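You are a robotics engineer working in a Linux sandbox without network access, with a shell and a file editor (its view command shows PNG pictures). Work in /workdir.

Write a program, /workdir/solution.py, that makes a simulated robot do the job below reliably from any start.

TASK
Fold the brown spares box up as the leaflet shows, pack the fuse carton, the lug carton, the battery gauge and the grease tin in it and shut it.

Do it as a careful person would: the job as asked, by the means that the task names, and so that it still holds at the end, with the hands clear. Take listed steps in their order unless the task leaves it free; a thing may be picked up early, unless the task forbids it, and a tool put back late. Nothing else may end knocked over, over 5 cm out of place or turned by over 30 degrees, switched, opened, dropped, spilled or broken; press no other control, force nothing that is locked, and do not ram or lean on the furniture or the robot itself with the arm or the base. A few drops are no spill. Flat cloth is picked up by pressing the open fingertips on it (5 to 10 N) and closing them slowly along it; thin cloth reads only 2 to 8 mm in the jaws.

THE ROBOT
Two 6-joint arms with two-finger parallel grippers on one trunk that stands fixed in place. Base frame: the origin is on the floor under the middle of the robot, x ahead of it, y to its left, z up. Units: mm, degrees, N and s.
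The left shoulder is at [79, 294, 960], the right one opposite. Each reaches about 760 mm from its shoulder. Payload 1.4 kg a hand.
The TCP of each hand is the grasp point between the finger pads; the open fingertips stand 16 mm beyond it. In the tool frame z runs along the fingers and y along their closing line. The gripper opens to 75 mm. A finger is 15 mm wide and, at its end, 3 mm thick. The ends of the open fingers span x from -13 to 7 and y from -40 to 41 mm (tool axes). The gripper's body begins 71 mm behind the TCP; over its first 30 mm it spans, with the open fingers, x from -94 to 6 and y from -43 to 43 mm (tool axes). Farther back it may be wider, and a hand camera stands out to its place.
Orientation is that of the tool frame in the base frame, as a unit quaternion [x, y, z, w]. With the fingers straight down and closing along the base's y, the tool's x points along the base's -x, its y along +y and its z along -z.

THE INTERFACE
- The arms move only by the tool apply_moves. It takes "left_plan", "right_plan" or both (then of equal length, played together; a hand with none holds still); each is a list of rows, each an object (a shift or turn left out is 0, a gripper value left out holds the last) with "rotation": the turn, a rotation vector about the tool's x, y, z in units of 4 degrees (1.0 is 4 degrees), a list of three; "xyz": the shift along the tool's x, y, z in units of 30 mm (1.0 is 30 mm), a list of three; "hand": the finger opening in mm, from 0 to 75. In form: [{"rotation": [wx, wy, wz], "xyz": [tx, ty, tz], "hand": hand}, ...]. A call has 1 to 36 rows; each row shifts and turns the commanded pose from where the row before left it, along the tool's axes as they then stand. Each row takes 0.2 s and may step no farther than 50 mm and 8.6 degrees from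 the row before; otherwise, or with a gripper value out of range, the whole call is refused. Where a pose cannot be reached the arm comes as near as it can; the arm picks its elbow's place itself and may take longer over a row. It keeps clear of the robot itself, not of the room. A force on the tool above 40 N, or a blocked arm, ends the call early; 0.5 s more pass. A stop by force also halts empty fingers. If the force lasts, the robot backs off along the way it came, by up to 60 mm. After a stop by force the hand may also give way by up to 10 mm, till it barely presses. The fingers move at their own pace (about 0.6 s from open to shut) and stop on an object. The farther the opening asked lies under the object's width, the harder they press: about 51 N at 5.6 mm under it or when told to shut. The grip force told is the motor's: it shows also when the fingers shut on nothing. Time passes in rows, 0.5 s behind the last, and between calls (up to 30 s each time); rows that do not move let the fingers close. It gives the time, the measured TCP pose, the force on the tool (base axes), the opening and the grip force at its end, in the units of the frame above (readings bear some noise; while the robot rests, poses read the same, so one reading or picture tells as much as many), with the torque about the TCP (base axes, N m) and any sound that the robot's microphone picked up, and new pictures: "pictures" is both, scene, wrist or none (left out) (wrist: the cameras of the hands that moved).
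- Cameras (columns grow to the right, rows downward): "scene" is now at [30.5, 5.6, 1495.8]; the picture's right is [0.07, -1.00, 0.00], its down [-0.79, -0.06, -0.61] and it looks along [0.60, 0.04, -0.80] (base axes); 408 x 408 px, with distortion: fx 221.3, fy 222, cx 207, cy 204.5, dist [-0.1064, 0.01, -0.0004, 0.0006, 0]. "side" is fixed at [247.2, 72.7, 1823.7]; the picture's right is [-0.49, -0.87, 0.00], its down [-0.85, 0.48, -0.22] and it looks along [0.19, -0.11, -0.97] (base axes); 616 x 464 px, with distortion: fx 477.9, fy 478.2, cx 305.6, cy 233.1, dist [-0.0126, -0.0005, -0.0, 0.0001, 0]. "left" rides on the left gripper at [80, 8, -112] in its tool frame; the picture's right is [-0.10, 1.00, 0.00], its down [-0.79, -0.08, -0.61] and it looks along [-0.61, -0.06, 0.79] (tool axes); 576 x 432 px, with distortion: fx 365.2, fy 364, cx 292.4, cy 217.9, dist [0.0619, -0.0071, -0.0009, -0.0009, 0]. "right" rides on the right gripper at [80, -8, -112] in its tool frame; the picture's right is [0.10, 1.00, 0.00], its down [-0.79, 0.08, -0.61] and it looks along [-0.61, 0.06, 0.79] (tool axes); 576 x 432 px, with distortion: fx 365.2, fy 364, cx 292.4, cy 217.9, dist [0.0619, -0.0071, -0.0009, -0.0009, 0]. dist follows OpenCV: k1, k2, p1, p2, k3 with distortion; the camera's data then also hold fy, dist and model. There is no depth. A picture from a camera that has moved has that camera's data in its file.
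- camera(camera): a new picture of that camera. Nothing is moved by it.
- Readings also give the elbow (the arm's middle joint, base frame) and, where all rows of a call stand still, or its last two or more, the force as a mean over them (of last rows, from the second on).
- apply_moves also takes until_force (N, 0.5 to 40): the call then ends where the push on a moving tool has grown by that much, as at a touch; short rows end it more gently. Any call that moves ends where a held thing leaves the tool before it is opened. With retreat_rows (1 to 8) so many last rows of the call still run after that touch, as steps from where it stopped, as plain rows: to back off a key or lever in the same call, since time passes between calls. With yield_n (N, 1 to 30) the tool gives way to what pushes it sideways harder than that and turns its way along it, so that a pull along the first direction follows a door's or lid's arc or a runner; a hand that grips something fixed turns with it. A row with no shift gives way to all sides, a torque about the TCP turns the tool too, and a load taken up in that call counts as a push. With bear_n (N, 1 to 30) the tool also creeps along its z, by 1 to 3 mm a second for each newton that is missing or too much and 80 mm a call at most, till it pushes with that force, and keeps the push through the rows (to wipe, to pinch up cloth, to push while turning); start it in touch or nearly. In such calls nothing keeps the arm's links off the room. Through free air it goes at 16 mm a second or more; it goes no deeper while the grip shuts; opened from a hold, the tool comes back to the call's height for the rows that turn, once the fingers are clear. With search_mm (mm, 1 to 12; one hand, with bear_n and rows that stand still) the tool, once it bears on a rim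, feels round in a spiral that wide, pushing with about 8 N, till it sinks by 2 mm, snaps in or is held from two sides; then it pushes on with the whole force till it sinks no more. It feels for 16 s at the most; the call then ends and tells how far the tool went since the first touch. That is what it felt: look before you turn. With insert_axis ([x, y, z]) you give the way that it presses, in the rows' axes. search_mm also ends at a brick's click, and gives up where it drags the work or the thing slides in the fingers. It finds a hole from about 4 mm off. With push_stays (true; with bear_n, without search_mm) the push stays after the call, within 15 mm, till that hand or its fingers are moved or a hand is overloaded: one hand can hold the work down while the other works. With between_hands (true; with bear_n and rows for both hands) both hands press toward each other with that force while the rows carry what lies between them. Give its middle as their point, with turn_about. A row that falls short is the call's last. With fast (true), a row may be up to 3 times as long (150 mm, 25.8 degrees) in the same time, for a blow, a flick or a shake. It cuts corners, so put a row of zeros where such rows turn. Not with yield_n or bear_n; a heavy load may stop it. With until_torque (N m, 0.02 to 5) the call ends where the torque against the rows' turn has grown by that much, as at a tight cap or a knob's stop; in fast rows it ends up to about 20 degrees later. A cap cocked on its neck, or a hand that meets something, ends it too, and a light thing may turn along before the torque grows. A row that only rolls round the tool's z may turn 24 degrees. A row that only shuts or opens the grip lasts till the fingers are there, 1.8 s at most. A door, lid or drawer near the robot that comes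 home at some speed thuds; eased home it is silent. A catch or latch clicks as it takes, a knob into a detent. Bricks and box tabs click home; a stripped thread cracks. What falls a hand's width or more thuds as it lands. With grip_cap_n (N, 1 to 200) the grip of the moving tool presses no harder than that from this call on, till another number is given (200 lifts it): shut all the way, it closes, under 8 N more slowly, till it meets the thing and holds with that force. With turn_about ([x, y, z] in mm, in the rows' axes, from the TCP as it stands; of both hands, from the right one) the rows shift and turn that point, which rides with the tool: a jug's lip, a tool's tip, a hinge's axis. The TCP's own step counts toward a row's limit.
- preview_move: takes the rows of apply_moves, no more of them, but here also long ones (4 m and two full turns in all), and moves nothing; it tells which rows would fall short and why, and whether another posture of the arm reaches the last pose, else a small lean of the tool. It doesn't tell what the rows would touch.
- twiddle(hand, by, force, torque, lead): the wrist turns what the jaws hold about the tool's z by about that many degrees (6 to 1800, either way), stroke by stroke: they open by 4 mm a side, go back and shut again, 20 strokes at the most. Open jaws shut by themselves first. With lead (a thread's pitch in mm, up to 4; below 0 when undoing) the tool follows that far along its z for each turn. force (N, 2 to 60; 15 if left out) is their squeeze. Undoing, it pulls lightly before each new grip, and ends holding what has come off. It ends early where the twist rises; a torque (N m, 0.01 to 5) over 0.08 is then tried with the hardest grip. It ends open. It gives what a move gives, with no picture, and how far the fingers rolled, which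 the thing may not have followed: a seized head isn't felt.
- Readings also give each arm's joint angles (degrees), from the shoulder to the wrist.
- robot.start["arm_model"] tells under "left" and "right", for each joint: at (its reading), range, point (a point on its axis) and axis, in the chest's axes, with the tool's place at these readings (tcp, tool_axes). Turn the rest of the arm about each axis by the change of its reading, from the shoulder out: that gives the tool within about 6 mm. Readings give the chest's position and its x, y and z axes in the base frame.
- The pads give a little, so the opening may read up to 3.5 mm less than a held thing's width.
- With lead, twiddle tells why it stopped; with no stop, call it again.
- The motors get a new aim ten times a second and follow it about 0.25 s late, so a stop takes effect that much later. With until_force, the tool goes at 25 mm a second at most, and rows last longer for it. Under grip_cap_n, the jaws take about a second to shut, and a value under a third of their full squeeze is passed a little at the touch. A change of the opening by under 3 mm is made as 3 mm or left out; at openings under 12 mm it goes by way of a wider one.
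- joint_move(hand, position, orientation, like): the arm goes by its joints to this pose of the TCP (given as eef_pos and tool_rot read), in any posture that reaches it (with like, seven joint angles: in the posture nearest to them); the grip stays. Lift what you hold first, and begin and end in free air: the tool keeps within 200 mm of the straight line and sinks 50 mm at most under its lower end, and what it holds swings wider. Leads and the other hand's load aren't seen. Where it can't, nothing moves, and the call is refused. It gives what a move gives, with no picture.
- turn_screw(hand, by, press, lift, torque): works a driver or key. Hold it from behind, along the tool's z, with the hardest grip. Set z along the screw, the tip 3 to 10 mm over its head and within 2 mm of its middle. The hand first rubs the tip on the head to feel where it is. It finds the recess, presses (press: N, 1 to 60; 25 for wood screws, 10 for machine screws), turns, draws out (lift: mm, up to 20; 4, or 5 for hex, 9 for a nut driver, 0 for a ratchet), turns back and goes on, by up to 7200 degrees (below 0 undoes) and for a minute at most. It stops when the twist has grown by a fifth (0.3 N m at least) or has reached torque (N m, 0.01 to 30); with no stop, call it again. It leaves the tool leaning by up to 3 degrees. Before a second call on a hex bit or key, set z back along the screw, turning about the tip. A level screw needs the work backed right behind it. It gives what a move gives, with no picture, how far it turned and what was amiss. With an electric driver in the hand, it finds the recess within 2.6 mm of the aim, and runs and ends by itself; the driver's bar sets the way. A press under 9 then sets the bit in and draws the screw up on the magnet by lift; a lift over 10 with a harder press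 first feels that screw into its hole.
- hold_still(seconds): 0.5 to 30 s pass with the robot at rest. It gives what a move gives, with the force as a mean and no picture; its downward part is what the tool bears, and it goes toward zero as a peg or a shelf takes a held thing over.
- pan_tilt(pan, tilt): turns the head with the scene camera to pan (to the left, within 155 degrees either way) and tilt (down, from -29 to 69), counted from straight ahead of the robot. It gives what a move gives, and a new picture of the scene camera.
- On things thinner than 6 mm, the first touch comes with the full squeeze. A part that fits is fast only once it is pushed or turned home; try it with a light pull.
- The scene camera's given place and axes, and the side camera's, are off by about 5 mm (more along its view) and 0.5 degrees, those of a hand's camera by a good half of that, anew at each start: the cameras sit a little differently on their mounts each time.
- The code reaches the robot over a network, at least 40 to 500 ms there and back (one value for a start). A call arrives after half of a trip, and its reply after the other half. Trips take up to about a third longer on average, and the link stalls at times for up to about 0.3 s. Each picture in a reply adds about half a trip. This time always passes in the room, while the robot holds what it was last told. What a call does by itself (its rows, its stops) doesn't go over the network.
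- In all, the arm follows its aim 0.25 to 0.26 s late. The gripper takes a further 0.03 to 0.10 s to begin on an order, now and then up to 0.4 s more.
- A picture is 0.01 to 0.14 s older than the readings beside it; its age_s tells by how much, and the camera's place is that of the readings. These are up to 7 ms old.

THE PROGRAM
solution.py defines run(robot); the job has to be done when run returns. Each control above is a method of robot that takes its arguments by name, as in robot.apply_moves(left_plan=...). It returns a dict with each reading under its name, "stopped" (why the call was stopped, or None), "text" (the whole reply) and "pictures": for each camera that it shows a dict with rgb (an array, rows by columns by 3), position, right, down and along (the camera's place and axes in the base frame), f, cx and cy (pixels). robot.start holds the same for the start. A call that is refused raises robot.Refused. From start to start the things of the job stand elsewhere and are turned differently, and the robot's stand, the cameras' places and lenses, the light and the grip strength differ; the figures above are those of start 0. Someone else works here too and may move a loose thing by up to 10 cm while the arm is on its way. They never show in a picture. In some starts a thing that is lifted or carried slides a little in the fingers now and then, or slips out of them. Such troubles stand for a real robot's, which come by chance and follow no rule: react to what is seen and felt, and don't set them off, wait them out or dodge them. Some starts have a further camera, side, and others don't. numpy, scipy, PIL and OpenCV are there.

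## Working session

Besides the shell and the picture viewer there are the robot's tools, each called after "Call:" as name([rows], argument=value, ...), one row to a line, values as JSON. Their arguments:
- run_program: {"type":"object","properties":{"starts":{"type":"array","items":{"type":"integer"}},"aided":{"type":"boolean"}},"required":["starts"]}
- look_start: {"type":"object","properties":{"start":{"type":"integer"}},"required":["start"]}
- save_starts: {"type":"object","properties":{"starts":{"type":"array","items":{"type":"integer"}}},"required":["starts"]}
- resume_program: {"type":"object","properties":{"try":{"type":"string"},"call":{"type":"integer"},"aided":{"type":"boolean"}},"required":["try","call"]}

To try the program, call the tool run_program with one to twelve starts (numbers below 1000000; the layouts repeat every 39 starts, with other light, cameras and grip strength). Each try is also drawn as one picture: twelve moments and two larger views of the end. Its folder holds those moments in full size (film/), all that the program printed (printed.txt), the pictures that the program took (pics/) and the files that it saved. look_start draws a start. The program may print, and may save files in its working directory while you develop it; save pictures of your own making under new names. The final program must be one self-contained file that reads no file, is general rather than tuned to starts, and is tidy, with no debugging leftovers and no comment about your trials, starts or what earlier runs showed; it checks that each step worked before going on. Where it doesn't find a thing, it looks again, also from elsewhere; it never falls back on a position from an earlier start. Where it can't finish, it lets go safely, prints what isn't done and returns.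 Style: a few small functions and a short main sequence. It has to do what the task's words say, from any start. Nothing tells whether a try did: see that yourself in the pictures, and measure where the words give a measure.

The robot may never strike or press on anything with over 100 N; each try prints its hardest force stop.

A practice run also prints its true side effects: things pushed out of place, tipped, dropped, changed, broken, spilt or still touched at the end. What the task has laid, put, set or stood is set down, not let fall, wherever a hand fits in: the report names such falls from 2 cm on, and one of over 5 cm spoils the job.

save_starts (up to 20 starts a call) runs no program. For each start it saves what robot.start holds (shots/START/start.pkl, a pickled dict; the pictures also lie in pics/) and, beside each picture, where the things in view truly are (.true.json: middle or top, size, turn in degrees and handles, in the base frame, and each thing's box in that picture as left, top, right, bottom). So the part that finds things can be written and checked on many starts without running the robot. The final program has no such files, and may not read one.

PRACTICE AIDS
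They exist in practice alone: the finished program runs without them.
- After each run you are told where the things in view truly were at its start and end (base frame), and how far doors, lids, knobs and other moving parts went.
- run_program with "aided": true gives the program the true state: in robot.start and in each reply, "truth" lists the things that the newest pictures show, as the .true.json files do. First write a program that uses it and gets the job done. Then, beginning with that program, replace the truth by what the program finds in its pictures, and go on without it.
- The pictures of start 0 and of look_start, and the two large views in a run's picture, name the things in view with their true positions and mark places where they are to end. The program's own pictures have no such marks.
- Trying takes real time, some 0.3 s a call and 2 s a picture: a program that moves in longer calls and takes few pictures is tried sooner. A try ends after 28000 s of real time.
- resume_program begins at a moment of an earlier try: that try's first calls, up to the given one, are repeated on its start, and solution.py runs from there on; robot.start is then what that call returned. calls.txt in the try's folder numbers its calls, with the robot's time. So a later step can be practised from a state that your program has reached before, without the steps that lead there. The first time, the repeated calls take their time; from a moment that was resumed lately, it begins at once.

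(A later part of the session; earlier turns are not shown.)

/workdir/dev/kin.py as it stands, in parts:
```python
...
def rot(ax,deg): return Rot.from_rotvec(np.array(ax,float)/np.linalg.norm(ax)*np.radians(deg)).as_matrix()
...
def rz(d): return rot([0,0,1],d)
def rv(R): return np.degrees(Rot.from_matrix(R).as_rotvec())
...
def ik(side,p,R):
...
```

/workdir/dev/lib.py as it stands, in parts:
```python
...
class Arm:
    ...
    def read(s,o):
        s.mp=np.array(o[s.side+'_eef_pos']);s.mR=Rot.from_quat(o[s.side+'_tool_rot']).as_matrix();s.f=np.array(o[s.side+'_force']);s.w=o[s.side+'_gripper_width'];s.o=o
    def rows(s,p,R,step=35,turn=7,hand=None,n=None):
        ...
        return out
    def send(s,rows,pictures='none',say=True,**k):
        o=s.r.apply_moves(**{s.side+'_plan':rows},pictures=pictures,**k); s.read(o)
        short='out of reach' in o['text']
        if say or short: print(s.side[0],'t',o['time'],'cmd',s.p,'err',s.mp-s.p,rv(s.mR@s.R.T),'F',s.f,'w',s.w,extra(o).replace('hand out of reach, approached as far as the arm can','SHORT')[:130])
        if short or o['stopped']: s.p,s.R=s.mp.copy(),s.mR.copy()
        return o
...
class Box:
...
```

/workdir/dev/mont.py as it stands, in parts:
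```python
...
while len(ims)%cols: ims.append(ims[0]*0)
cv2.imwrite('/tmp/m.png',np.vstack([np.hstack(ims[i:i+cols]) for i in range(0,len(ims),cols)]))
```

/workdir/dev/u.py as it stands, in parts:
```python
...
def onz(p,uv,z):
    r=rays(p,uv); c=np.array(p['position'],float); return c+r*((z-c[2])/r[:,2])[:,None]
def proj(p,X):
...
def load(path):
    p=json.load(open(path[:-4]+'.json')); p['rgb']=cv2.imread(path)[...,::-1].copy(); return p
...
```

Call:
run_program(starts=[1,19,33], aided=true)

```text
start 1: the program ran to its end; ended at 195 s after 87 calls; force stops 7, the hardest at 57 N; side effects: none; picture: runs/010_start1/film.png
truly, at the start (base frame, mm): brown spares box middle [319.0, 90.0, 741.0], turned 176.0 degrees; fuse carton middle [310.0, 347.0, 749.0], turned -131.0 degrees; brown spares box inside top [319.0, 88.0, 743.0], turned 176.0 degrees; lug carton middle [359.0, 444.0, 750.0], turned -39.0 degrees; battery gauge middle [385.0, -407.0, 750.0], turned -174.0 degrees; grease tin middle [508.0, -290.0, 749.0], turned -113.0 degrees; brown spares box lid middle [305.0, -106.0, 741.0], turned to 0.0 degrees (shut 90.0, open 0.0); brown spares box lid flap middle [298.0, -196.0, 741.0], turned to 0.0 degrees (shut 90.0, open 0.0); brown spares box left lid wing middle [414.0, -117.0, 741.0], turned to 0.0 degrees (shut 90.0, open 0.0); brown spares box back wall middle [311.0, -10.0, 741.0], turned to -0.0 degrees (shut 90.0, open 0.0); brown spares box right lid wing middle [194.0, -101.0, 741.0], turned to 0.0 degrees (shut 90.0, open 0.0); brown spares box front wall middle [326.0, 191.0, 741.0], turned to -0.0 degrees (shut 90.0, open 0.0); brown spares box wall top middle [328.0, 218.0, 741.0], turned to -0.0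 degrees (shut 90.0, open 0.0); brown spares box right front ear middle [206.0, 201.0, 741.0], turned to -0.0 degrees (shut 90.0, open 0.0); brown spares box inner wall middle [330.0, 245.0, 741.0], turned to 0.0 degrees (shut 90.0, open 0.0); brown spares box left back ear middle [432.0, -18.0, 741.0], turned to 0.0 degrees (shut 90.0, open 0.0)
truly, at the end (base frame, mm): brown spares box middle [319.0, 90.0, 741.0], turned 176.0 degrees; fuse carton middle [310.0, 347.0, 749.0], turned -131.0 degrees; brown spares box inside top [319.0, 88.0, 743.0], turned 176.0 degrees; lug carton middle [359.0, 444.0, 750.0], turned -39.0 degrees; battery gauge middle [385.0, -407.0, 750.0], turned -174.0 degrees; grease tin middle [508.0, -290.0, 749.0], turned -113.0 degrees; brown spares box inner wall middle [330.0, 245.0, 741.0], turned to 0.0 degrees (shut 90.0, open 0.0); brown spares box wall top middle [328.0, 218.0, 741.0], turned to -0.0 degrees (shut 90.0, open 0.0); brown spares box lid flap middle [298.0, -196.0, 741.0], turned to 0.0 degrees (shut 90.0, open 0.0); brown spares box front wall middle [326.0, 191.0, 741.0], turned to -0.0 degrees (shut 90.0, open 0.0); brown spares box right front ear middle [206.0, 201.0, 741.0], turned to -0.0 degrees (shut 90.0, open 0.0); brown spares box left front ear middle [446.0, 184.0, 741.0], turned to -0.0 degrees (shut 90.0, open 0.0); brown spares box lid middle [305.0, -106.0, 741.0], turned to 0.0 degrees (shut 90.0, open 0.0); brown spares box left lid wing middle [414.0, -117.0, 741.0], turned to 0.0 degrees (shut 90.0, open 0.0); brown spares box right lid wing middle [194.0, -101.0, 741.0], turned to 0.0 degrees (shut 90.0, open 0.0); brown spares box right side middle [198.0, 99.0, 741.0], turned to 0.0 degrees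 (shut 90.0, open 0.0)
truly, parts that move: brown spares box lid turns from 90 (shut) to 0 (open) degrees: 0 at the start, 0 to 0 on the way, 0 at the end; brown spares box lid flap turns from 90 (shut) to 0 (open) degrees: 0 at the start, 0 to 0 on the way, 0 at the end; brown spares box left lid wing turns from 90 (shut) to 0 (open) degrees: 0 at the start, 0 to 0 on the way, 0 at the end; brown spares box back wall turns from 90 (shut) to 0 (open) degrees: -0 at the start, -0 to -0 on the way, -0 at the end; brown spares box right lid wing turns from 90 (shut) to 0 (open) degrees: 0 at the start, 0 to 0 on the way, 0 at the end; brown spares box front wall turns from 90 (shut) to 0 (open) degrees: -0 at the start, -0 to -0 on the way, -0 at the end; brown spares box wall top turns from 90 (shut) to 0 (open) degrees: -0 at the start, -0 to -0 on the way, -0 at the end; brown spares box right front ear turns from 90 (shut) to 0 (open) degrees: -0 at the start, -0 to -0 on the way, -0 at the end

start 19: the program ran to its end; ended at 225 s after 99 calls; force stops 5, the hardest at 48 N; side effects: none; picture: runs/010_start19/film.png
truly, at the start (base frame, mm): brown spares box middle [443.0, 35.0, 741.0], turned -172.0 degrees; fuse carton middle [422.0, 412.0, 749.0], turned 51.0 degrees; brown spares box inside top [443.0, 33.0, 743.0], turned -172.0 degrees; lug carton middle [288.0, 296.0, 750.0], turned 79.0 degrees; battery gauge middle [296.0, -311.0, 750.0], turned -1.0 degrees; grease tin middle [452.0, -392.0, 749.0], turned 41.0 degrees; brown spares box right back ear middle [337.0, -81.0, 741.0], turned to 0.0 degrees (shut 90.0, open 0.0); brown spares box inner wall middle [421.0, 188.0, 741.0], turned to 0.0 degrees (shut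 90.0, open 0.0); brown spares box right lid wing middle [361.0, -178.0, 741.0], turned to 0.0 degrees (shut 90.0, open 0.0); brown spares box wall top middle [425.0, 162.0, 741.0], turned to -0.0 degrees (shut 90.0, open 0.0); brown spares box right front ear middle [309.0, 119.0, 741.0], turned to -0.0 degrees (shut 90.0, open 0.0); brown spares box front wall middle [429.0, 134.0, 741.0], turned to -0.0 degrees (shut 90.0, open 0.0); brown spares box right side middle [323.0, 18.0, 741.0], turned to 0.0 degrees (shut 90.0, open 0.0); brown spares box back wall middle [457.0, -65.0, 741.0], turned to -0.0 degrees (shut 90.0, open 0.0); brown spares box lid middle [470.0, -160.0, 741.0], turned to 0.0 degrees (shut 90.0, open 0.0); brown spares box left front ear middle [548.0, 153.0, 741.0], turned to -0.0 degrees (shut 90.0, open 0.0)
truly, at the end (base frame, mm): brown spares box middle [443.0, 35.0, 741.0], turned -172.0 degrees; fuse carton middle [422.0, 412.0, 749.0], turned 51.0 degrees; brown spares box inside top [443.0, 33.0, 743.0], turned -172.0 degrees; lug carton middle [288.0, 296.0, 750.0], turned 79.0 degrees; battery gauge middle [296.0, -311.0, 750.0], turned -1.0 degrees; grease tin middle [452.0, -392.0, 749.0], turned 41.0 degrees; brown spares box lid flap middle [483.0, -250.0, 741.0], turned to 0.0 degrees (shut 90.0, open 0.0); brown spares box right lid wing middle [361.0, -178.0, 741.0], turned to 0.0 degrees (shut 90.0, open 0.0); brown spares box inner wall middle [421.0, 188.0, 741.0], turned to 0.0 degrees (shut 90.0, open 0.0); brown spares box wall top middle [425.0, 162.0, 741.0], turned to -0.0 degrees (shut 90.0, open 0.0); brown spares box right front ear middle [309.0, 119.0, 741.0], turned to -0.0 degrees (shut 90.0, open 0.0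); brown spares box lid middle [470.0, -160.0, 741.0], turned to 0.0 degrees (shut 90.0, open 0.0); brown spares box front wall middle [429.0, 134.0, 741.0], turned to -0.0 degrees (shut 90.0, open 0.0); brown spares box right back ear middle [337.0, -81.0, 741.0], turned to 0.0 degrees (shut 90.0, open 0.0); brown spares box left front ear middle [548.0, 153.0, 741.0], turned to -0.0 degrees (shut 90.0, open 0.0); brown spares box back wall middle [457.0, -65.0, 741.0], turned to -0.0 degrees (shut 90.0, open 0.0)
truly, parts that move: brown spares box right back ear turns from 90 (shut) to 0 (open) degrees: 0 at the start, 0 to 0 on the way, 0 at the end; brown spares box inner wall turns from 90 (shut) to 0 (open) degrees: 0 at the start, 0 to 0 on the way, 0 at the end; brown spares box right lid wing turns from 90 (shut) to 0 (open) degrees: 0 at the start, 0 to 0 on the way, 0 at the end; brown spares box wall top turns from 90 (shut) to 0 (open) degrees: -0 at the start, -0 to -0 on the way, -0 at the end; brown spares box right front ear turns from 90 (shut) to 0 (open) degrees: -0 at the start, -0 to -0 on the way, -0 at the end; brown spares box front wall turns from 90 (shut) to 0 (open) degrees: -0 at the start, -0 to -0 on the way, -0 at the end; brown spares box right side turns from 90 (shut) to 0 (open) degrees: 0 at the start, 0 to 0 on the way, 0 at the end; brown spares box back wall turns from 90 (shut) to 0 (open) degrees: -0 at the start, -0 to -0 on the way, -0 at the end

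start 33: the program ran to its end; ended at 199 s after 99 calls; force stops 0; side effects: none; picture: runs/010_start33/film.png
truly, at the start (base frame, mm): brown spares box middle [465.0, -25.0, 741.0], turned -174.0 degrees; fuse carton middle [378.0, 274.0, 749.0], turned -88.0 degrees; brown spares box inside top [465.0, -26.0, 743.0], turned -174.0 degrees; lug carton middle [563.0, 288.0, 750.0], turned 34.0 degrees; battery gauge middle [499.0, -423.0, 750.0], turned -146.0 degrees; grease tin middle [359.0, -382.0, 749.0], turned -58.0 degrees; brown spares box right front ear middle [335.0, 65.0, 741.0], turned to -0.0 degrees (shut 90.0, open 0.0); brown spares box right side middle [345.0, -36.0, 741.0], turned to 0.0 degrees (shut 90.0, open 0.0); brown spares box front wall middle [455.0, 76.0, 741.0], turned to -0.0 degrees (shut 90.0, open 0.0); brown spares box wall top middle [453.0, 103.0, 741.0], turned to -0.0 degrees (shut 90.0, open 0.0); brown spares box inner wall middle [450.0, 130.0, 741.0], turned to 0.0 degrees (shut 90.0, open 0.0); brown spares box right back ear middle [355.0, -136.0, 741.0], turned to 0.0 degrees (shut 90.0, open 0.0); brown spares box back wall middle [475.0, -125.0, 741.0], turned to -0.0 degrees (shut 90.0, open 0.0); brown spares box lid flap middle [493.0, -311.0, 741.0], turned to 0.0 degrees (shut 90.0, open 0.0); brown spares box right lid wing middle [375.0, -234.0, 741.0], turned to 0.0 degrees (shut 90.0, open 0.0); brown spares box left front ear middle [575.0, 89.0, 741.0], turned to -0.0 degrees (shut 90.0, open 0.0)
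truly, at the end (base frame, mm): brown spares box middle [465.0, -25.0, 741.0], turned -174.0 degrees; fuse carton middle [378.0, 274.0, 749.0], turned -88.0 degrees; brown spares box inside top [465.0, -26.0, 743.0], turned -174.0 degrees; lug carton middle [563.0, 288.0, 750.0], turned 34.0 degrees; battery gauge middle [499.0, -423.0, 750.0], turned -146.0 degrees; grease tin middle [359.0, -382.0, 749.0], turned -58.0 degrees; brown spares box right lid wing middle [375.0, -234.0, 741.0], turned to 0.0 degrees (shut 90.0, open 0.0); brown spares box lid flap middle [493.0, -311.0, 741.0], turned to 0.0 degrees (shut 90.0, open 0.0); brown spares box lid middle [484.0, -220.0, 741.0], turned to 0.0 degrees (shut 90.0, open 0.0); brown spares box right back ear middle [355.0, -136.0, 741.0], turned to 0.0 degrees (shut 90.0, open 0.0); brown spares box inner wall middle [450.0, 130.0, 741.0], turned to 0.0 degrees (shut 90.0, open 0.0); brown spares box back wall middle [475.0, -125.0, 741.0], turned to -0.0 degrees (shut 90.0, open 0.0); brown spares box wall top middle [453.0, 103.0, 741.0], turned to -0.0 degrees (shut 90.0, open 0.0); brown spares box left lid wing middle [594.0, -212.0, 741.0], turned to 0.0 degrees (shut 90.0, open 0.0); brown spares box right front ear middle [335.0, 65.0, 741.0], turned to -0.0 degrees (shut 90.0, open 0.0); brown spares box front wall middle [455.0, 76.0, 741.0], turned to -0.0 degrees (shut 90.0, open 0.0)
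truly, parts that move: brown spares box right front ear turns from 90 (shut) to 0 (open) degrees: -0 at the start, -0 to -0 on the way, -0 at the end; brown spares box right side turns from 90 (shut) to 0 (open) degrees: 0 at the start, 0 to 0 on the way, 0 at the end; brown spares box front wall turns from 90 (shut) to 0 (open) degrees: -0 at the start, -0 to -0 on the way, -0 at the end; brown spares box wall top turns from 90 (shut) to 0 (open) degrees: -0 at the start, -0 to -0 on the way, -0 at the end; brown spares box inner wall turns from 90 (shut) to 0 (open) degrees: 0 at the start, 0 to 0 on the way, 0 at the end; brown spares box right back ear turns from 90 (shut) to 0 (open) degrees: 0 at the start, 0 to 0 on the way, 0 at the end; brown spares box back wall turns from 90 (shut) to 0 (open) degrees: -0 at the start, -0 to -0 on the way, -0 at the end; brown spares box lid flap turns from 90 (shut) to 0 (open) degrees: 0 at the start, 0 to 0 on the way, 0 at the end
```

```bash
cd /workdir; ls runs; dev/p | head -24; grep -c SHORT runs/*/printed.txt
```

```text
003_start0
004_start0
005_start0
006_start0
007_start1
008_start1
009_start1
010_start1
010_start19
010_start33
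l t 131.4 cmd [442.5 188.8 786. ] err [ 2.7 -2.7  7. ] [-0.7 -0.5 -0.3] F [0.6 0.2 1.6] w 0.0 
l t 132.9 cmd [442.5 188.8 756. ] err [ 3.3 -2.9  6.2] [-0.7 -0.5 -0.2] F [-0.3 -0.3  1.4] w 0.0 
l t 134.1 cmd [442.5 188.8 736. ] err [ 3.1 -2.9 18.6] [-0.7 -0.5 -0.2] F [-1.8  0.6  7.1] w 0.0 
l t 135.5 cmd [442.5 188.8 711. ] err [ 3.  -3.3 42.8] [-0.7 -0.3 -0.2] F [-3.2  2.2 18.5] w 0.0 
l t 136.5 cmd [457.5 188.8 711. ] err [-10.6  -1.9  43.1] [-0.3  2.5 -0.1] F [-5.9  0.7 16.6] w 0.0 
l t 137.9 cmd [427.5 188.8 711. ] err [16.6 -4.3 42.8] [-1.6 -2.3 -0.3] F [ 2.3  1.5 19.2] w 0.0 
l t 139.1 cmd [442.5 203.8 711. ] err [  3.  -15.4  42.1] [-3.1 -0.5 -0.1] F [-5.5  0.  17.1] w 0.0 
l t 140.5 cmd [442.5 173.8 711. ] err [ 2.9  9.3 43. ] [0.1 0.3 0. ] F [-3.   3.3 18.8] w 0.0 
l t 142.2 cmd [442.5 188.8 746. ] err [ 3.5 -2.5  9.8] [-0.1 -0.5  0.1] F [ 3.6 -1.2  4.2] w 0.0 
l t 143.8 cmd [442.5 188.8 786. ] err [-4.6 -0.1 -7.9] [0.2 1.1 0.1] F [ 3.1 -0.4 -0.8] w 0.0 
l t 147.5 cmd [435.8 188.8 784.5] err [ 3.4 -0.1  5. ] [-0.3 -0.2 -0.3] F [-0.8  1.4  2.3] w 0.0 
l t 148.9 cmd [435.8 188.8 754.5] err [ 2.5 -0.2  5.2] [-0.3 -0.2 -0.3] F [ 0.2 -0.2  1.5] w 0.0 
l t 150.1 cmd [435.8 188.8 734.5] err [ 2.5 -0.4 22.1] [-0.2 -0.3 -0.3] F [-6.4  2.3 16.6] w 0.0 
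l t 151.6 cmd [435.8 188.8 709.5] err [ 1.1  1.3 42. ] [ 0.   0.4 -0.2] F [-15.6   5.6  35.3] w 0.0 
l t 152.6 cmd [450.8 188.8 709.5] err [-12.6   2.2  42.1] [ 0.9  3.2 -0.5] F [-15.9   3.6  35.3] w 0.0 
l t 154.0 cmd [420.8 188.8 709.5] err [15.1 -0.6 43.7] [-0.1 -1.9 -0.8] F [-10.    4.   33.1] w 0.0 
l t 155.2 cmd [435.8 203.8 709.5] err [  1.  -10.8  41.7] [-1.9  0.  -1.1] F [-14.8   2.9  33.7] w 0.0 
l t 156.6 cmd [435.8 173.8 709.5] err [ 0.7 12.8 42.4] [ 3.   0.4 -0.7] F [-14.7   6.4  34.7] w 0.0 
l t 158.2 cmd [435.8 188.8 744.5] err [ 3.3  0.9 12.7] [ 1.2 -0.1 -0.3] F [-0.6  0.   9.9] w 0.0 
l t 159.8 cmd [435.8 188.8 784.5] err [-3.6  1.2 -7.8] [ 0.8  1.  -0.6] F [-0.4  0.7 -1.3] w 0.0 
r t 166.8 cmd [ 500.5 -363.1  786. ] err [ 3.  -1.5  7.5] [-0.2 -0.8 -0.2] F [-0.3 -0.5  1.4] w 0.0 
r t 168.2 cmd [ 500.5 -363.1  756. ] err [ 3.1 -1.4  5.1] [-0.2 -0.8 -0.2] F [ 4.  -0.3 -0.4] w 0.0 
r t 169.4 cmd [ 500.5 -363.1  736. ] err [ 2.4 -1.6 18.1] [-0.2 -0.6 -0.1] F [-4.9 -0.1  7. ] w 0.0 
r t 170.8 cmd [ 500.5 -363.1  711. ] err [ 2.8 -2.  41. ] [-0.2 -0.3 -0.1] F [-2.9  0.3 14.3] w 0.0 
runs/003_start0/printed.txt:0
runs/004_start0/printed.txt:0
runs/005_start0/printed.txt:0
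runs/006_start0/printed.txt:0
runs/007_start1/printed.txt:0
runs/008_start1/printed.txt:0
runs/009_start1/printed.txt:0
runs/010_start1/printed.txt:0
runs/010_start19/printed.txt:0
runs/010_start33/printed.txt:0
```

```bash
cd /workdir/dev; cat >> kin.py <<'E'
def chain(side,q):
    "q in neutral convention (deg) -> tcp, R, joint points, axes"
    a,sh,el,j4,j5,j6=np.radians(q); Z=np.array([0,0,1.])
    o=np.array([60,300 if side=='left' else -300,960.]); e=np.array([np.cos(a),np.sin(a),0]); n=np.array([-e[1],e[0],0])
    dirn=lambda t: np.sin(t)*e+np.cos(t)*Z
    p2=o+20*e; p3=p2+263.9*dirn(sh); p4=p3+252.2*dirn(sh+el-np.radians(13.8)); d=dirn(sh+el+j4); p5=p4+74*d
    z=np.cos(j5)*d+np.sin(j5)*n; x0=np.cross(n,d); x=np.cos(j6)*x0+np.sin(j6)*np.cross(z,x0)
    R=np.c_[x,np.cross(z,x),z]
    return p5+166*z+44.5*x,R,np.array([o,p2,p3,p4,p5,p5]),np.array([Z,n,n,n,np.cross(d,n),z])
def jac(side,q,pt=None):
    p,R,P,A=chain(side,q); pt=p if pt is None else pt
    return np.vstack([np.cross(A,pt-P).T/1000,A.T])
def neutral(side,j):
    g=-1 if side=='left' else 1
    return np.array([g*j[0],j[1],j[3],j[4],-g*(j[5]-90),g*j[6]])
E
cat > stiff.py <<'E'
from lib import *
np.set_printoptions(precision=2)
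for r in ('1','19','33'):
  D=pickle.load(open(f'/workdir/runs/010_start{r}/log.pkl','rb'))
  for side in ('left','right'):
    X=[];Y=[];E=[]
    for l in D['log']:
        if l['side']!=side or l['o']['stopped']: continue
        o=l['o']; q=neutral(side,o[side+'_joint angles']); p,R,_,_=chain(side,q)
        mp=np.array(o[side+'_eef_pos']); mR=Rot.from_quat(o[side+'_tool_rot']).as_matrix()
        E.append(np.r_[p-mp,rv(R@mR.T)])
        q=ik(side,mp,mR)[0]; qc=ik(side,l['p'],l['R'])[0]
        X.append(np.radians(q-qc)); Y.append(jac(side,q).T@np.r_[o[side+'_force'],o[side+'_ft_torque']])
    X=np.array(X);Y=np.array(Y)
    print(r,side,'fkerr',np.abs(E).max(0))
    k=[np.polyfit(X[:,i],Y[:,i],1) for i in range(6)]
    print('   k',np.array(k)[:,0],'res',np.array([np.std(Y[:,i]-np.polyval(k[i],X[:,i])) for i in range(6)]))
    print('   free dq mean',np.degrees(X[:22].mean(0)),'std',np.degrees(X[:22].std(0)),'tau std',Y[:22].std(0))
E
python3 stiff.py
```

```text
1 left fkerr [0.94 0.72 0.78 0.13 0.16 0.15]
   k [43.23 69.08 68.92 14.22  9.48  5.76] res [0.2  0.97 0.48 0.6  0.14 0.1 ]
   free dq mean [-0.11 -0.3   0.43 -0.21  0.2   0.08] std [0.22 0.73 0.67 0.42 0.43 0.34] tau std [0.25 0.38 1.   0.69 0.1  0.11]
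1 right fkerr [0.97 0.87 0.96 0.12 0.16 0.14]
   k [42.75 67.15 69.34 12.51 11.52  9.  ] res [0.32 1.3  0.92 0.87 0.14 0.13]
   free dq mean [-0.04  0.18 -0.18  0.1  -0.12  0.08] std [0.23 0.76 0.47 0.31 0.44 0.39] tau std [0.33 0.56 1.27 0.96 0.14 0.16]
19 left fkerr [0.93 0.89 1.05 0.13 0.19 0.14]
   k [53.59 58.81 73.34 10.22  2.92  2.82] res [0.35 1.43 0.9  1.   0.18 0.14]
   free dq mean [ 0.14 -0.23  0.54 -0.36 -0.14 -0.12] std [0.27 1.   0.93 0.73 0.48 0.46] tau std [0.52 0.68 1.54 1.15 0.17 0.18]
19 right fkerr [1.   1.02 1.04 0.12 0.18 0.15]
   k [35.73 78.95 74.22 11.37  6.    8.  ] res [0.32 1.44 0.84 0.87 0.13 0.12]
   free dq mean [ 0.06  0.12 -0.06  0.08  0.09  0.  ] std [0.31 0.86 0.64 0.52 0.59 0.38] tau std [0.4  0.49 1.35 1.03 0.11 0.17]
33 left fkerr [0.97 0.84 0.99 0.14 0.15 0.13]
   k [42.48 69.67 86.57  9.84  9.57  9.05] res [0.25 1.31 0.72 0.84 0.14 0.12]
   free dq mean [ 0.05 -0.04  0.08  0.05 -0.05 -0.04] std [0.27 0.86 0.68 0.44 0.37 0.44] tau std [0.34 0.57 1.29 0.98 0.08 0.17]
33 right fkerr [1.19 0.64 0.81 0.15 0.11 0.16]
   k [41.21 67.67 74.68 11.4  10.99  6.68] res [0.4  1.25 0.79 0.92 0.13 0.11]
   free dq mean [-0.07  0.32 -0.08 -0.01  0.13  0.12] std [0.26 0.84 0.74 0.57 0.51 0.52] tau std [0.43 0.47 1.27 1.03 0.09 0.15]
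```

```bash
cd /workdir
cd dev; cat > vis.py <<'E'
import numpy as np, cv2
from scipy.spatial.transform import Rotation as Rot
from kin import rot,rz,rv
HALF=1.5
def sym(pts): return pts+[(-x,y) for x,y in pts[::-1]]
def make_panels():
    "name: parent, hinge point, hinge axis, convex outline (flat, anticlockwise), which outline edges are cut edges"
    P={'base':(None,(0,0),(1,0),sym([(96.5,-76.5),(96.5,76.5)]),[]),
       'front':('base',(0,-76.5),(-1,0),sym([(96,-124.7),(96,-76.5)]),[0,2]),
       'top':('front',(0,-124.7),(-1,0),sym([(92,-131.4),(92,-124.7)]),[0,2]),
       'inner':('top',(0,-131.4),(-1,0),sym([(90,-178),(92,-131.4)]),[0,2,3]),
       'back':('base',(0,76.5),(1,0),sym([(96,76.5),(96,124.6)]),[0,2]),
       'lid':('back',(0,124.6),(1,0),sym([(92,124.6),(92,267.6)]),[]),
       'flap':('lid',(0,267.6),(1,0),sym([(86,267.6),(75,307)]),[0,1,2])}
    for s,n in ((1,'+'),(-1,'-')):
        for name,par,h,ax,pts,cut in (
            ('side','base',(96.5,0),(0,-s),[(96.5,-73.3),(144.5,-73.3),(144.5,73.3),(96.5,73.3)],[1]),
            ('fear','side'+n,(120,-73.3),(-1,0),[(99.5,-133.5),(132,-133.5),(142.5,-115),(142.5,-73.3),(99.5,-73.3)],[0,1,2,4]),
            ('bear','side'+n,(120,73.3),(1,0),[(99.5,73.3),(142.5,73.3),(142.5,109),(132,127.5),(99.5,127.5)],[1,2,3,4]),
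            ('wing','lid',(92,200),(0,-s),[(92,131),(103,137),(114,147),(124,161),(131,176),(131,246),(92,260)],[0,1,2,3,4,5])):
            P[name+n]=(par,(s*h[0],h[1]),ax,[(s*x,y) for x,y in pts],cut)
    return P
PANELS=make_panels()
def panel_frames(ang):
    "pose (R,t) of each panel, taking flat coordinates to the box frame"
    F={}
    for n,(par,h,ax,_,_) in PANELS.items():
        if par is None: F[n]=(np.eye(3),np.zeros(3)); continue
        Q=rot([*ax,0],ang.get(n,0)); h=np.array([*h,HALF]); R,t=F[par]
        F[n]=(R@Q,t+R@(h-Q@h))
    return F
def cut_samples(step=4):
    S=[]
    for n,(_,_,_,pts,cut) in PANELS.items():
        pts=np.array(pts,float); c=pts.mean(0)
        for i in cut:
            a,b=pts[i],pts[(i+1)%len(pts)]; L=np.linalg.norm(b-a); d=(b-a)/L; o=np.array([d[1],-d[0]]); o*=np.sign(o@(a-c))
            k=max(1,int((L-3)/step))
            for t in (np.arange(k)+.5)/k:
                p=a+d*(1.5+t*(L-3))
                if n=='inner' and i==3 and 33<abs(p[0])<72:
                    if not 37<abs(p[0])<68: continue
                    p=p+[0,-2.7]; S.append((n,9,*p,*o)); continue
                S.append((n,i,*p,*o))
    for s in (1,-1):
        for x in np.arange(37,70,4.):
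            S+=[('base',0,s*x,-73.5,0,1),('base',1,s*x,-68.5,0,-1)]
        S+=[('base',2,s*34,-71,s,0),('base',3,s*72,-71,-s,0)]
    return np.array([s[0] for s in S]),np.array([s[1] for s in S]),np.array([(s[2],s[3],HALF) for s in S]),np.array([(s[4],s[5],0) for s in S])
SN,SI,SP,SO=cut_samples()
class Cam:
    def __init__(s,p):
        s.f=np.array([p['f'],p.get('fy',p['f'])]); s.c=np.array([p['cx'],p['cy']]); s.d=np.array(p.get('dist',[0]*5),float)
        s.R=np.array([p['right'],p['down'],p['along']],float).T; u,_,v=np.linalg.svd(s.R); s.R=u@v
        s.t=np.array(p['position'],float); s.rgb=p['rgb']
        im=cv2.GaussianBlur(s.rgb.astype(np.float32),(0,0),.7); s.im=im
        s.brown=(im[...,0]-im[...,2])/(im.sum(2)+30)
    def pix(s,Y):
        z=np.maximum(Y[...,2],1); x,y=Y[...,0]/z,Y[...,1]/z; r2=np.minimum(x*x+y*y,2.5); k1,k2,p1,p2,k3=s.d
        g=1+r2*(k1+r2*(k2+r2*k3))
        return np.stack([x*g+2*p1*x*y+p2*(r2+2*x*x),y*g+p1*(r2+2*y*y)+2*p2*x*y],-1)*s.f+s.c
def at(img,uv):
    uv=uv.astype(np.float32); sh=uv.shape[:-1]; uv=uv.reshape(-1,sh[-1],2)
    out=np.concatenate([cv2.remap(img,u[...,0],u[...,1],cv2.INTER_LINEAR,borderMode=cv2.BORDER_CONSTANT,borderValue=np.nan) for u in np.array_split(uv,len(uv)//30000+1)])
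    return out.reshape(sh+img.shape[2:])
def finger_mask(cam,side,w):
    g=1 if side=='left' else -1
    A=np.array([[-.1*g,1,0],[-.79,-.08*g,-.61],[-.61,-.06*g,.79]]); u,_,v=np.linalg.svd(A); A=u@v
    m=np.zeros(cam.rgb.shape[:2],np.uint8); c=np.array([80,8*g,-112])
    parts=[[(x,s*(w/2+y),z) for x,y,z in ((8,-2,18),(8,5,18),(-12,-2,18),(-12,5,18),(8,-2,-70),(8,30,-70),(-90,-2,-70),(-90,15,-70))] for s in (1,-1)]
    parts.append([(x,y,z) for x in (8,-94) for y in (-70,70) for z in (-66,-90)])
    for p in parts:
        Y=(np.array(p)-c)@A.T; uv=Y[:,:2]/Y[:,2:]*cam.f+cam.c
        cv2.fillConvexPoly(m,cv2.convexHull(uv.astype(np.int32)),1)
    return cv2.dilate(m,np.ones((9,9),np.uint8))>0
def coarse(cam,R,t,span=30,turn=8,step=3):
    "R,t: camera in the box frame; shifts and turns it in the table plane"
    keep=SN!='base'; P=SP[keep][::2]; O=SO[keep][::2]
    xs=np.arange(-220,220,1.5); ys=np.arange(-260,390,1.5); G=np.stack([*np.meshgrid(xs,ys),np.full((len(ys),len(xs)),2.)],-1)
    Y=(G-t)@R; top=at(cam.brown,cam.pix(Y)); top[Y[...,2]<20]=np.nan
    top=cv2.GaussianBlur(np.nan_to_num(np.clip(top/.06,-1,1)).astype(np.float32),(0,0),1.)
    d=np.arange(-span,span+.1,step); D=np.stack(np.meshgrid(d,d),-1).reshape(-1,1,2); best=(-1e9,)
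    for a in np.arange(-turn,turn+.1,1.5):
        Q=rz(a)[:2,:2]; f=lambda X: at(top,((X[:,:2]-t[:2])@Q.T+t[:2]+D-[xs[0],ys[0]])/1.5)
        i,o=f(P-3*O),f(P+3*O); sc=np.nansum(np.minimum(i,-o).clip(-.5,1)-.5*np.minimum(-i,1).clip(0,1),1)-np.hypot(*D[:,0].T)*.03-abs(a)*.1
        k=sc.argmax()
        if sc[k]>best[0]: best=(sc[k],a,D[k,0])
    _,a,d=best
    return rz(-a)@R,t-rz(-a)@[*d,0]
def edge_points(ang,t):
    F=panel_frames(ang); P=np.zeros_like(SP); O=P.copy(); N=P.copy()
    for n,(R,tt) in F.items():
        k=SN==n; P[k]=SP[k]@R.T+tt; O[k]=SO[k]@R.T; N[k]=R[:,2]
    v=t-P; up=np.sign((v*N).sum(1)); facing=np.sign((v*O).sum(1))
    return P-N*(HALF*up*facing)[:,None],O,N
def search(cam,R,t,ang,reach):
    P,O,N=edge_points(ang,t); f=lambda X: cam.pix((X-t)@R)
    uv=f(P); d=f(P+np.cross(O,N)*.5)-uv; n=np.c_[d[:,1],-d[:,0]]; n/=np.linalg.norm(n,axis=1,keepdims=True)+1e-9
    n*=np.sign(((f(P+O*.5)-uv)*n).sum(1))[:,None]
    s=np.arange(-reach-3,reach+3.1); prof=at(cam.brown,uv[:,None]+s[None,:,None]*n[:,None])
    i=(prof[:,:-6]+prof[:,1:-5])/2; o=(prof[:,6:]+prof[:,5:-1])/2
    g=np.nan_to_num(np.where((i>.04)&(o<.02),prof[:,2:-4]-prof[:,4:-2],0)); s=s[3:-3]
    k=(g*(1-.3*(s/reach)**2)).argmax(1); r=np.arange(len(k)); ok=(g[r,k]>.04)&(k>0)&(k<len(s)-1)&(((P-t)@R)[:,2]>30)
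    k=k.clip(1,len(s)-2); a,b,c=g[r,k-1],g[r,k],g[r,k+1]; off=s[k]+np.clip((a-c)/(2*(a-2*b+c)-1e-9),-1,1)
    return P,uv+off[:,None]*n,n,ok
def refine(cam,R0,t0,ang={},sig=(8,3),reaches=(14,10,6,4,3,3)):
    R,t=R0,t0
    for reach in reaches:
        P,q,n,ok=search(cam,R,t,ang,reach); P,q,n=P[ok],q[ok],n[ok]
        for _ in range(3):
            res=lambda x: ((cam.pix((P-t-x[:3])@(Rot.from_rotvec(np.radians(x[3:])).as_matrix()@R))-q)*n).sum(1)
            r=res(np.zeros(6)); J=np.array([(res(e*.01)-r)/.01 for e in np.eye(6)]).T
            w=1/(1+(r/(reach/4))**2)/4; W=np.diag(1/np.repeat(sig,3)**2)
            H=J.T@(J*w[:,None])+W; x=-np.linalg.solve(H,J.T@(w*r)+W@np.r_[t-t0,rv(R@R0.T)])
            t=t+x[:3]; R=Rot.from_rotvec(np.radians(x[3:])).as_matrix()@R
    return R,t,dict(n=(abs(r)<1.5).sum(),rms=np.median(abs(r)) if len(r) else 9,H=H,ok=ok,r=r,q=q)
def draw(cam,R,t,ang={},info=None):
    im=cam.rgb[...,::-1].copy(); P,O,N=edge_points(ang,t); Y=(P-t)@R
    for i,q in enumerate(cam.pix(Y)):
        if Y[i,2]>20 and abs(q).max()<2000: cv2.circle(im,(int(q[0]*16),int(q[1]*16)),16,(0,255,0) if info is None or info['ok'][i] else (0,0,255),-1,cv2.LINE_AA,4)
    return im
E
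cat > fitlog.py <<'E'
from lib import *
from vis import *
import time,collections
out={};ims=[];RES=collections.defaultdict(list)
for r in ('1','19','33'):
  D=pickle.load(open(f'/workdir/runs/010_start{r}/log.pkl','rb')); B=Box(D['T']['']['centre'],D['T']['']['yaw']); rows=[]
  for i,l in enumerate(D['log']):
    o=l['o']; side=l['side']; cam=Cam(o['pictures'][side]); t0=time.time()
    cam.brown[finger_mask(cam,side,o[side+'_gripper_width'])]=np.nan
    R0=B.R.T@cam.R; tt=B.R.T@(cam.t-B.c)
    R,t=coarse(cam,R0,tt); R,t,info=refine(cam,R,t,sig=(15,5))
    rows.append(dict(side=side,kind=l['kind'],p=l['p'],Rc=l['R'],o={k:v for k,v in o.items() if k not in('pictures','truth')},camR=cam.R,camt=cam.t,R=B.R@R,t=B.R@t+B.c,n=info['n'],rms=info['rms'],H=info['H'],B=(B.R,B.c)))
    if r=='19' and i%3==0 and i<44:
        print(i,side,info['n'],round(info['rms'],2),B.R@(t-tt),rv(B.R@R@R0.T@B.R.T),round(time.time()-t0,2)); ims.append(draw(cam,R,t,{},info)[:340])
    if info['n']>60 and info['rms']<.8:
        P,O,N=edge_points({},t); ok=info['ok']; 
        for k,q in zip(np.where(ok)[0],info['q']):
            u0=cam.pix((P[k]-t)@R); u1=cam.pix((P[k]+O[k]-t)@R); e=cam.pix((P[k]+np.cross(O[k],N[k])-t)@R)-u0; nn=np.array([e[1],-e[0]])
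            RES[SN[k].strip('+-'),SI[k]].append(((q-u0)@nn/((u1-u0)@nn),abs(SP[k,0]),SP[k,1]))
  out[r]=rows
pickle.dump(out,open('fits.pkl','wb'))
for k in sorted(RES):
    v=np.array(RES[k]); j=1 if np.ptp(v[:,1])>np.ptp(v[:,2]) else 2; m=np.median(v[:,j])
    print(k[0],k[1],len(v),'%.2f lo %.2f hi %.2f'%(np.median(v[:,0]),np.median(v[v[:,j]<=m,0]),np.median(v[v[:,j]>=m,0])),end=' | ')
cv2.imwrite('/tmp/m.png',np.vstack([np.hstack(ims[i*3:i*3+3]) for i in range(3)]))
E
python3 fitlog.py
```

```text
0 left 132 0.24 [ 2.5  0.5 -3.3] [ 2.9 -1.4  1.3] 0.07
3 left 107 0.31 [4.9 3.1 0.4] [2.6 0.2 0.9] 0.07
6 left 49 0.25 [ 6.4 25.7 -3.6] [1.  0.5 3.1] 0.07
9 left 157 0.15 [ 3.1  2.8 -6.4] [2.6 0.3 1.7] 0.08
12 left 73 0.21 [ 1.1  4.7 -4.6] [2.3 0.  1.1] 0.08
15 left 62 0.12 [-1.9 24.2  0.6] [ 0.6 -0.1  0.4] 0.07
18 left 116 0.21 [ 3.8 -1.  -1.4] [ 3.2 -0.5  0.5] 0.07
21 left 121 0.3 [ 10.2  -0.7 -10.2] [3.1 0.8 0.9] 0.08
24 right 201 0.38 [ -2.6  -9.7 -13.7] [-5.7 -1.1  4.6] 0.08
27 right 116 0.14 [ 1.9 -2.  -6. ] [-2.3 -2.1  3.9] 0.08
30 right 127 0.25 [11.1  9.5  2.5] [-4.6  0.   5. ] 0.08
33 right 106 0.17 [18.4 -9.4  0.1] [-0.4  0.1  4.9] 0.07
36 right 64 0.23 [  1.3 -11.6  -4.4] [-3.5 -0.8  5.5] 0.08
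39 right 68 0.2 [-6.2 -8.1  1.9] [-1.5  0.8  6.3] 0.08
42 right 93 0.15 [-1.1  8.2 -7.9] [-2.8 -0.4  3.5] 0.08
back 0 407 -0.03 lo -0.02 hi -0.06 | back 2 123 -0.02 lo -0.02 hi -0.03 | base 0 624 0.22 lo 0.20 hi 0.22 | base 1 642 0.07 lo 0.07 hi 0.06 | base 2 38 0.75 lo 0.75 hi 0.75 | base 3 36 0.27 lo 0.27 hi 0.27 | bear 1 515 -0.09 lo -0.09 hi -0.08 | bear 2 286 -0.08 lo -0.15 hi 0.10 | bear 3 612 0.28 lo 0.27 hi 0.29 | bear 4 574 0.05 lo 0.01 hi 0.07 | fear 0 395 0.16 lo 0.18 hi 0.16 | fear 1 173 -0.16 lo 0.04 hi -0.32 | fear 2 527 -0.05 lo -0.02 hi -0.05 | fear 4 122 0.08 lo 0.22 hi 0.07 | flap 0 202 0.03 lo 0.16 hi -0.15 | flap 1 1377 -0.01 lo -0.00 hi -0.01 | flap 2 363 -0.05 lo 0.01 hi -0.07 | front 0 34 0.81 lo 0.82 hi 0.54 | front 2 2 0.69 lo 0.24 hi 1.15 | inner 0 261 0.34 lo 0.07 hi 0.61 | inner 2 267 0.44 lo 0.34 hi 0.57 | inner 3 820 -0.07 lo -0.07 hi -0.07 | inner 9 482 0.11 lo 0.11 hi 0.12 | side 1 2205 -0.06 lo -0.05 hi -0.07 | top 0 23 0.96 lo 0.96 hi 0.96 | top 2 22 0.90 lo 0.90 hi 0.90 | wing 0 113 1.01 lo 0.91 hi 1.01 | wing 1 128 1.65 lo 1.65 hi 1.42 | wing 2 229 0.69 lo 0.86 hi 0.59 | wing 3 237 0.24 lo 0.10 hi 0.31 | wing 4 1145 0.07 lo 0.07 hi 0.07 | wing 5 625 -0.00 lo 0.22 hi -0.25 | 
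```

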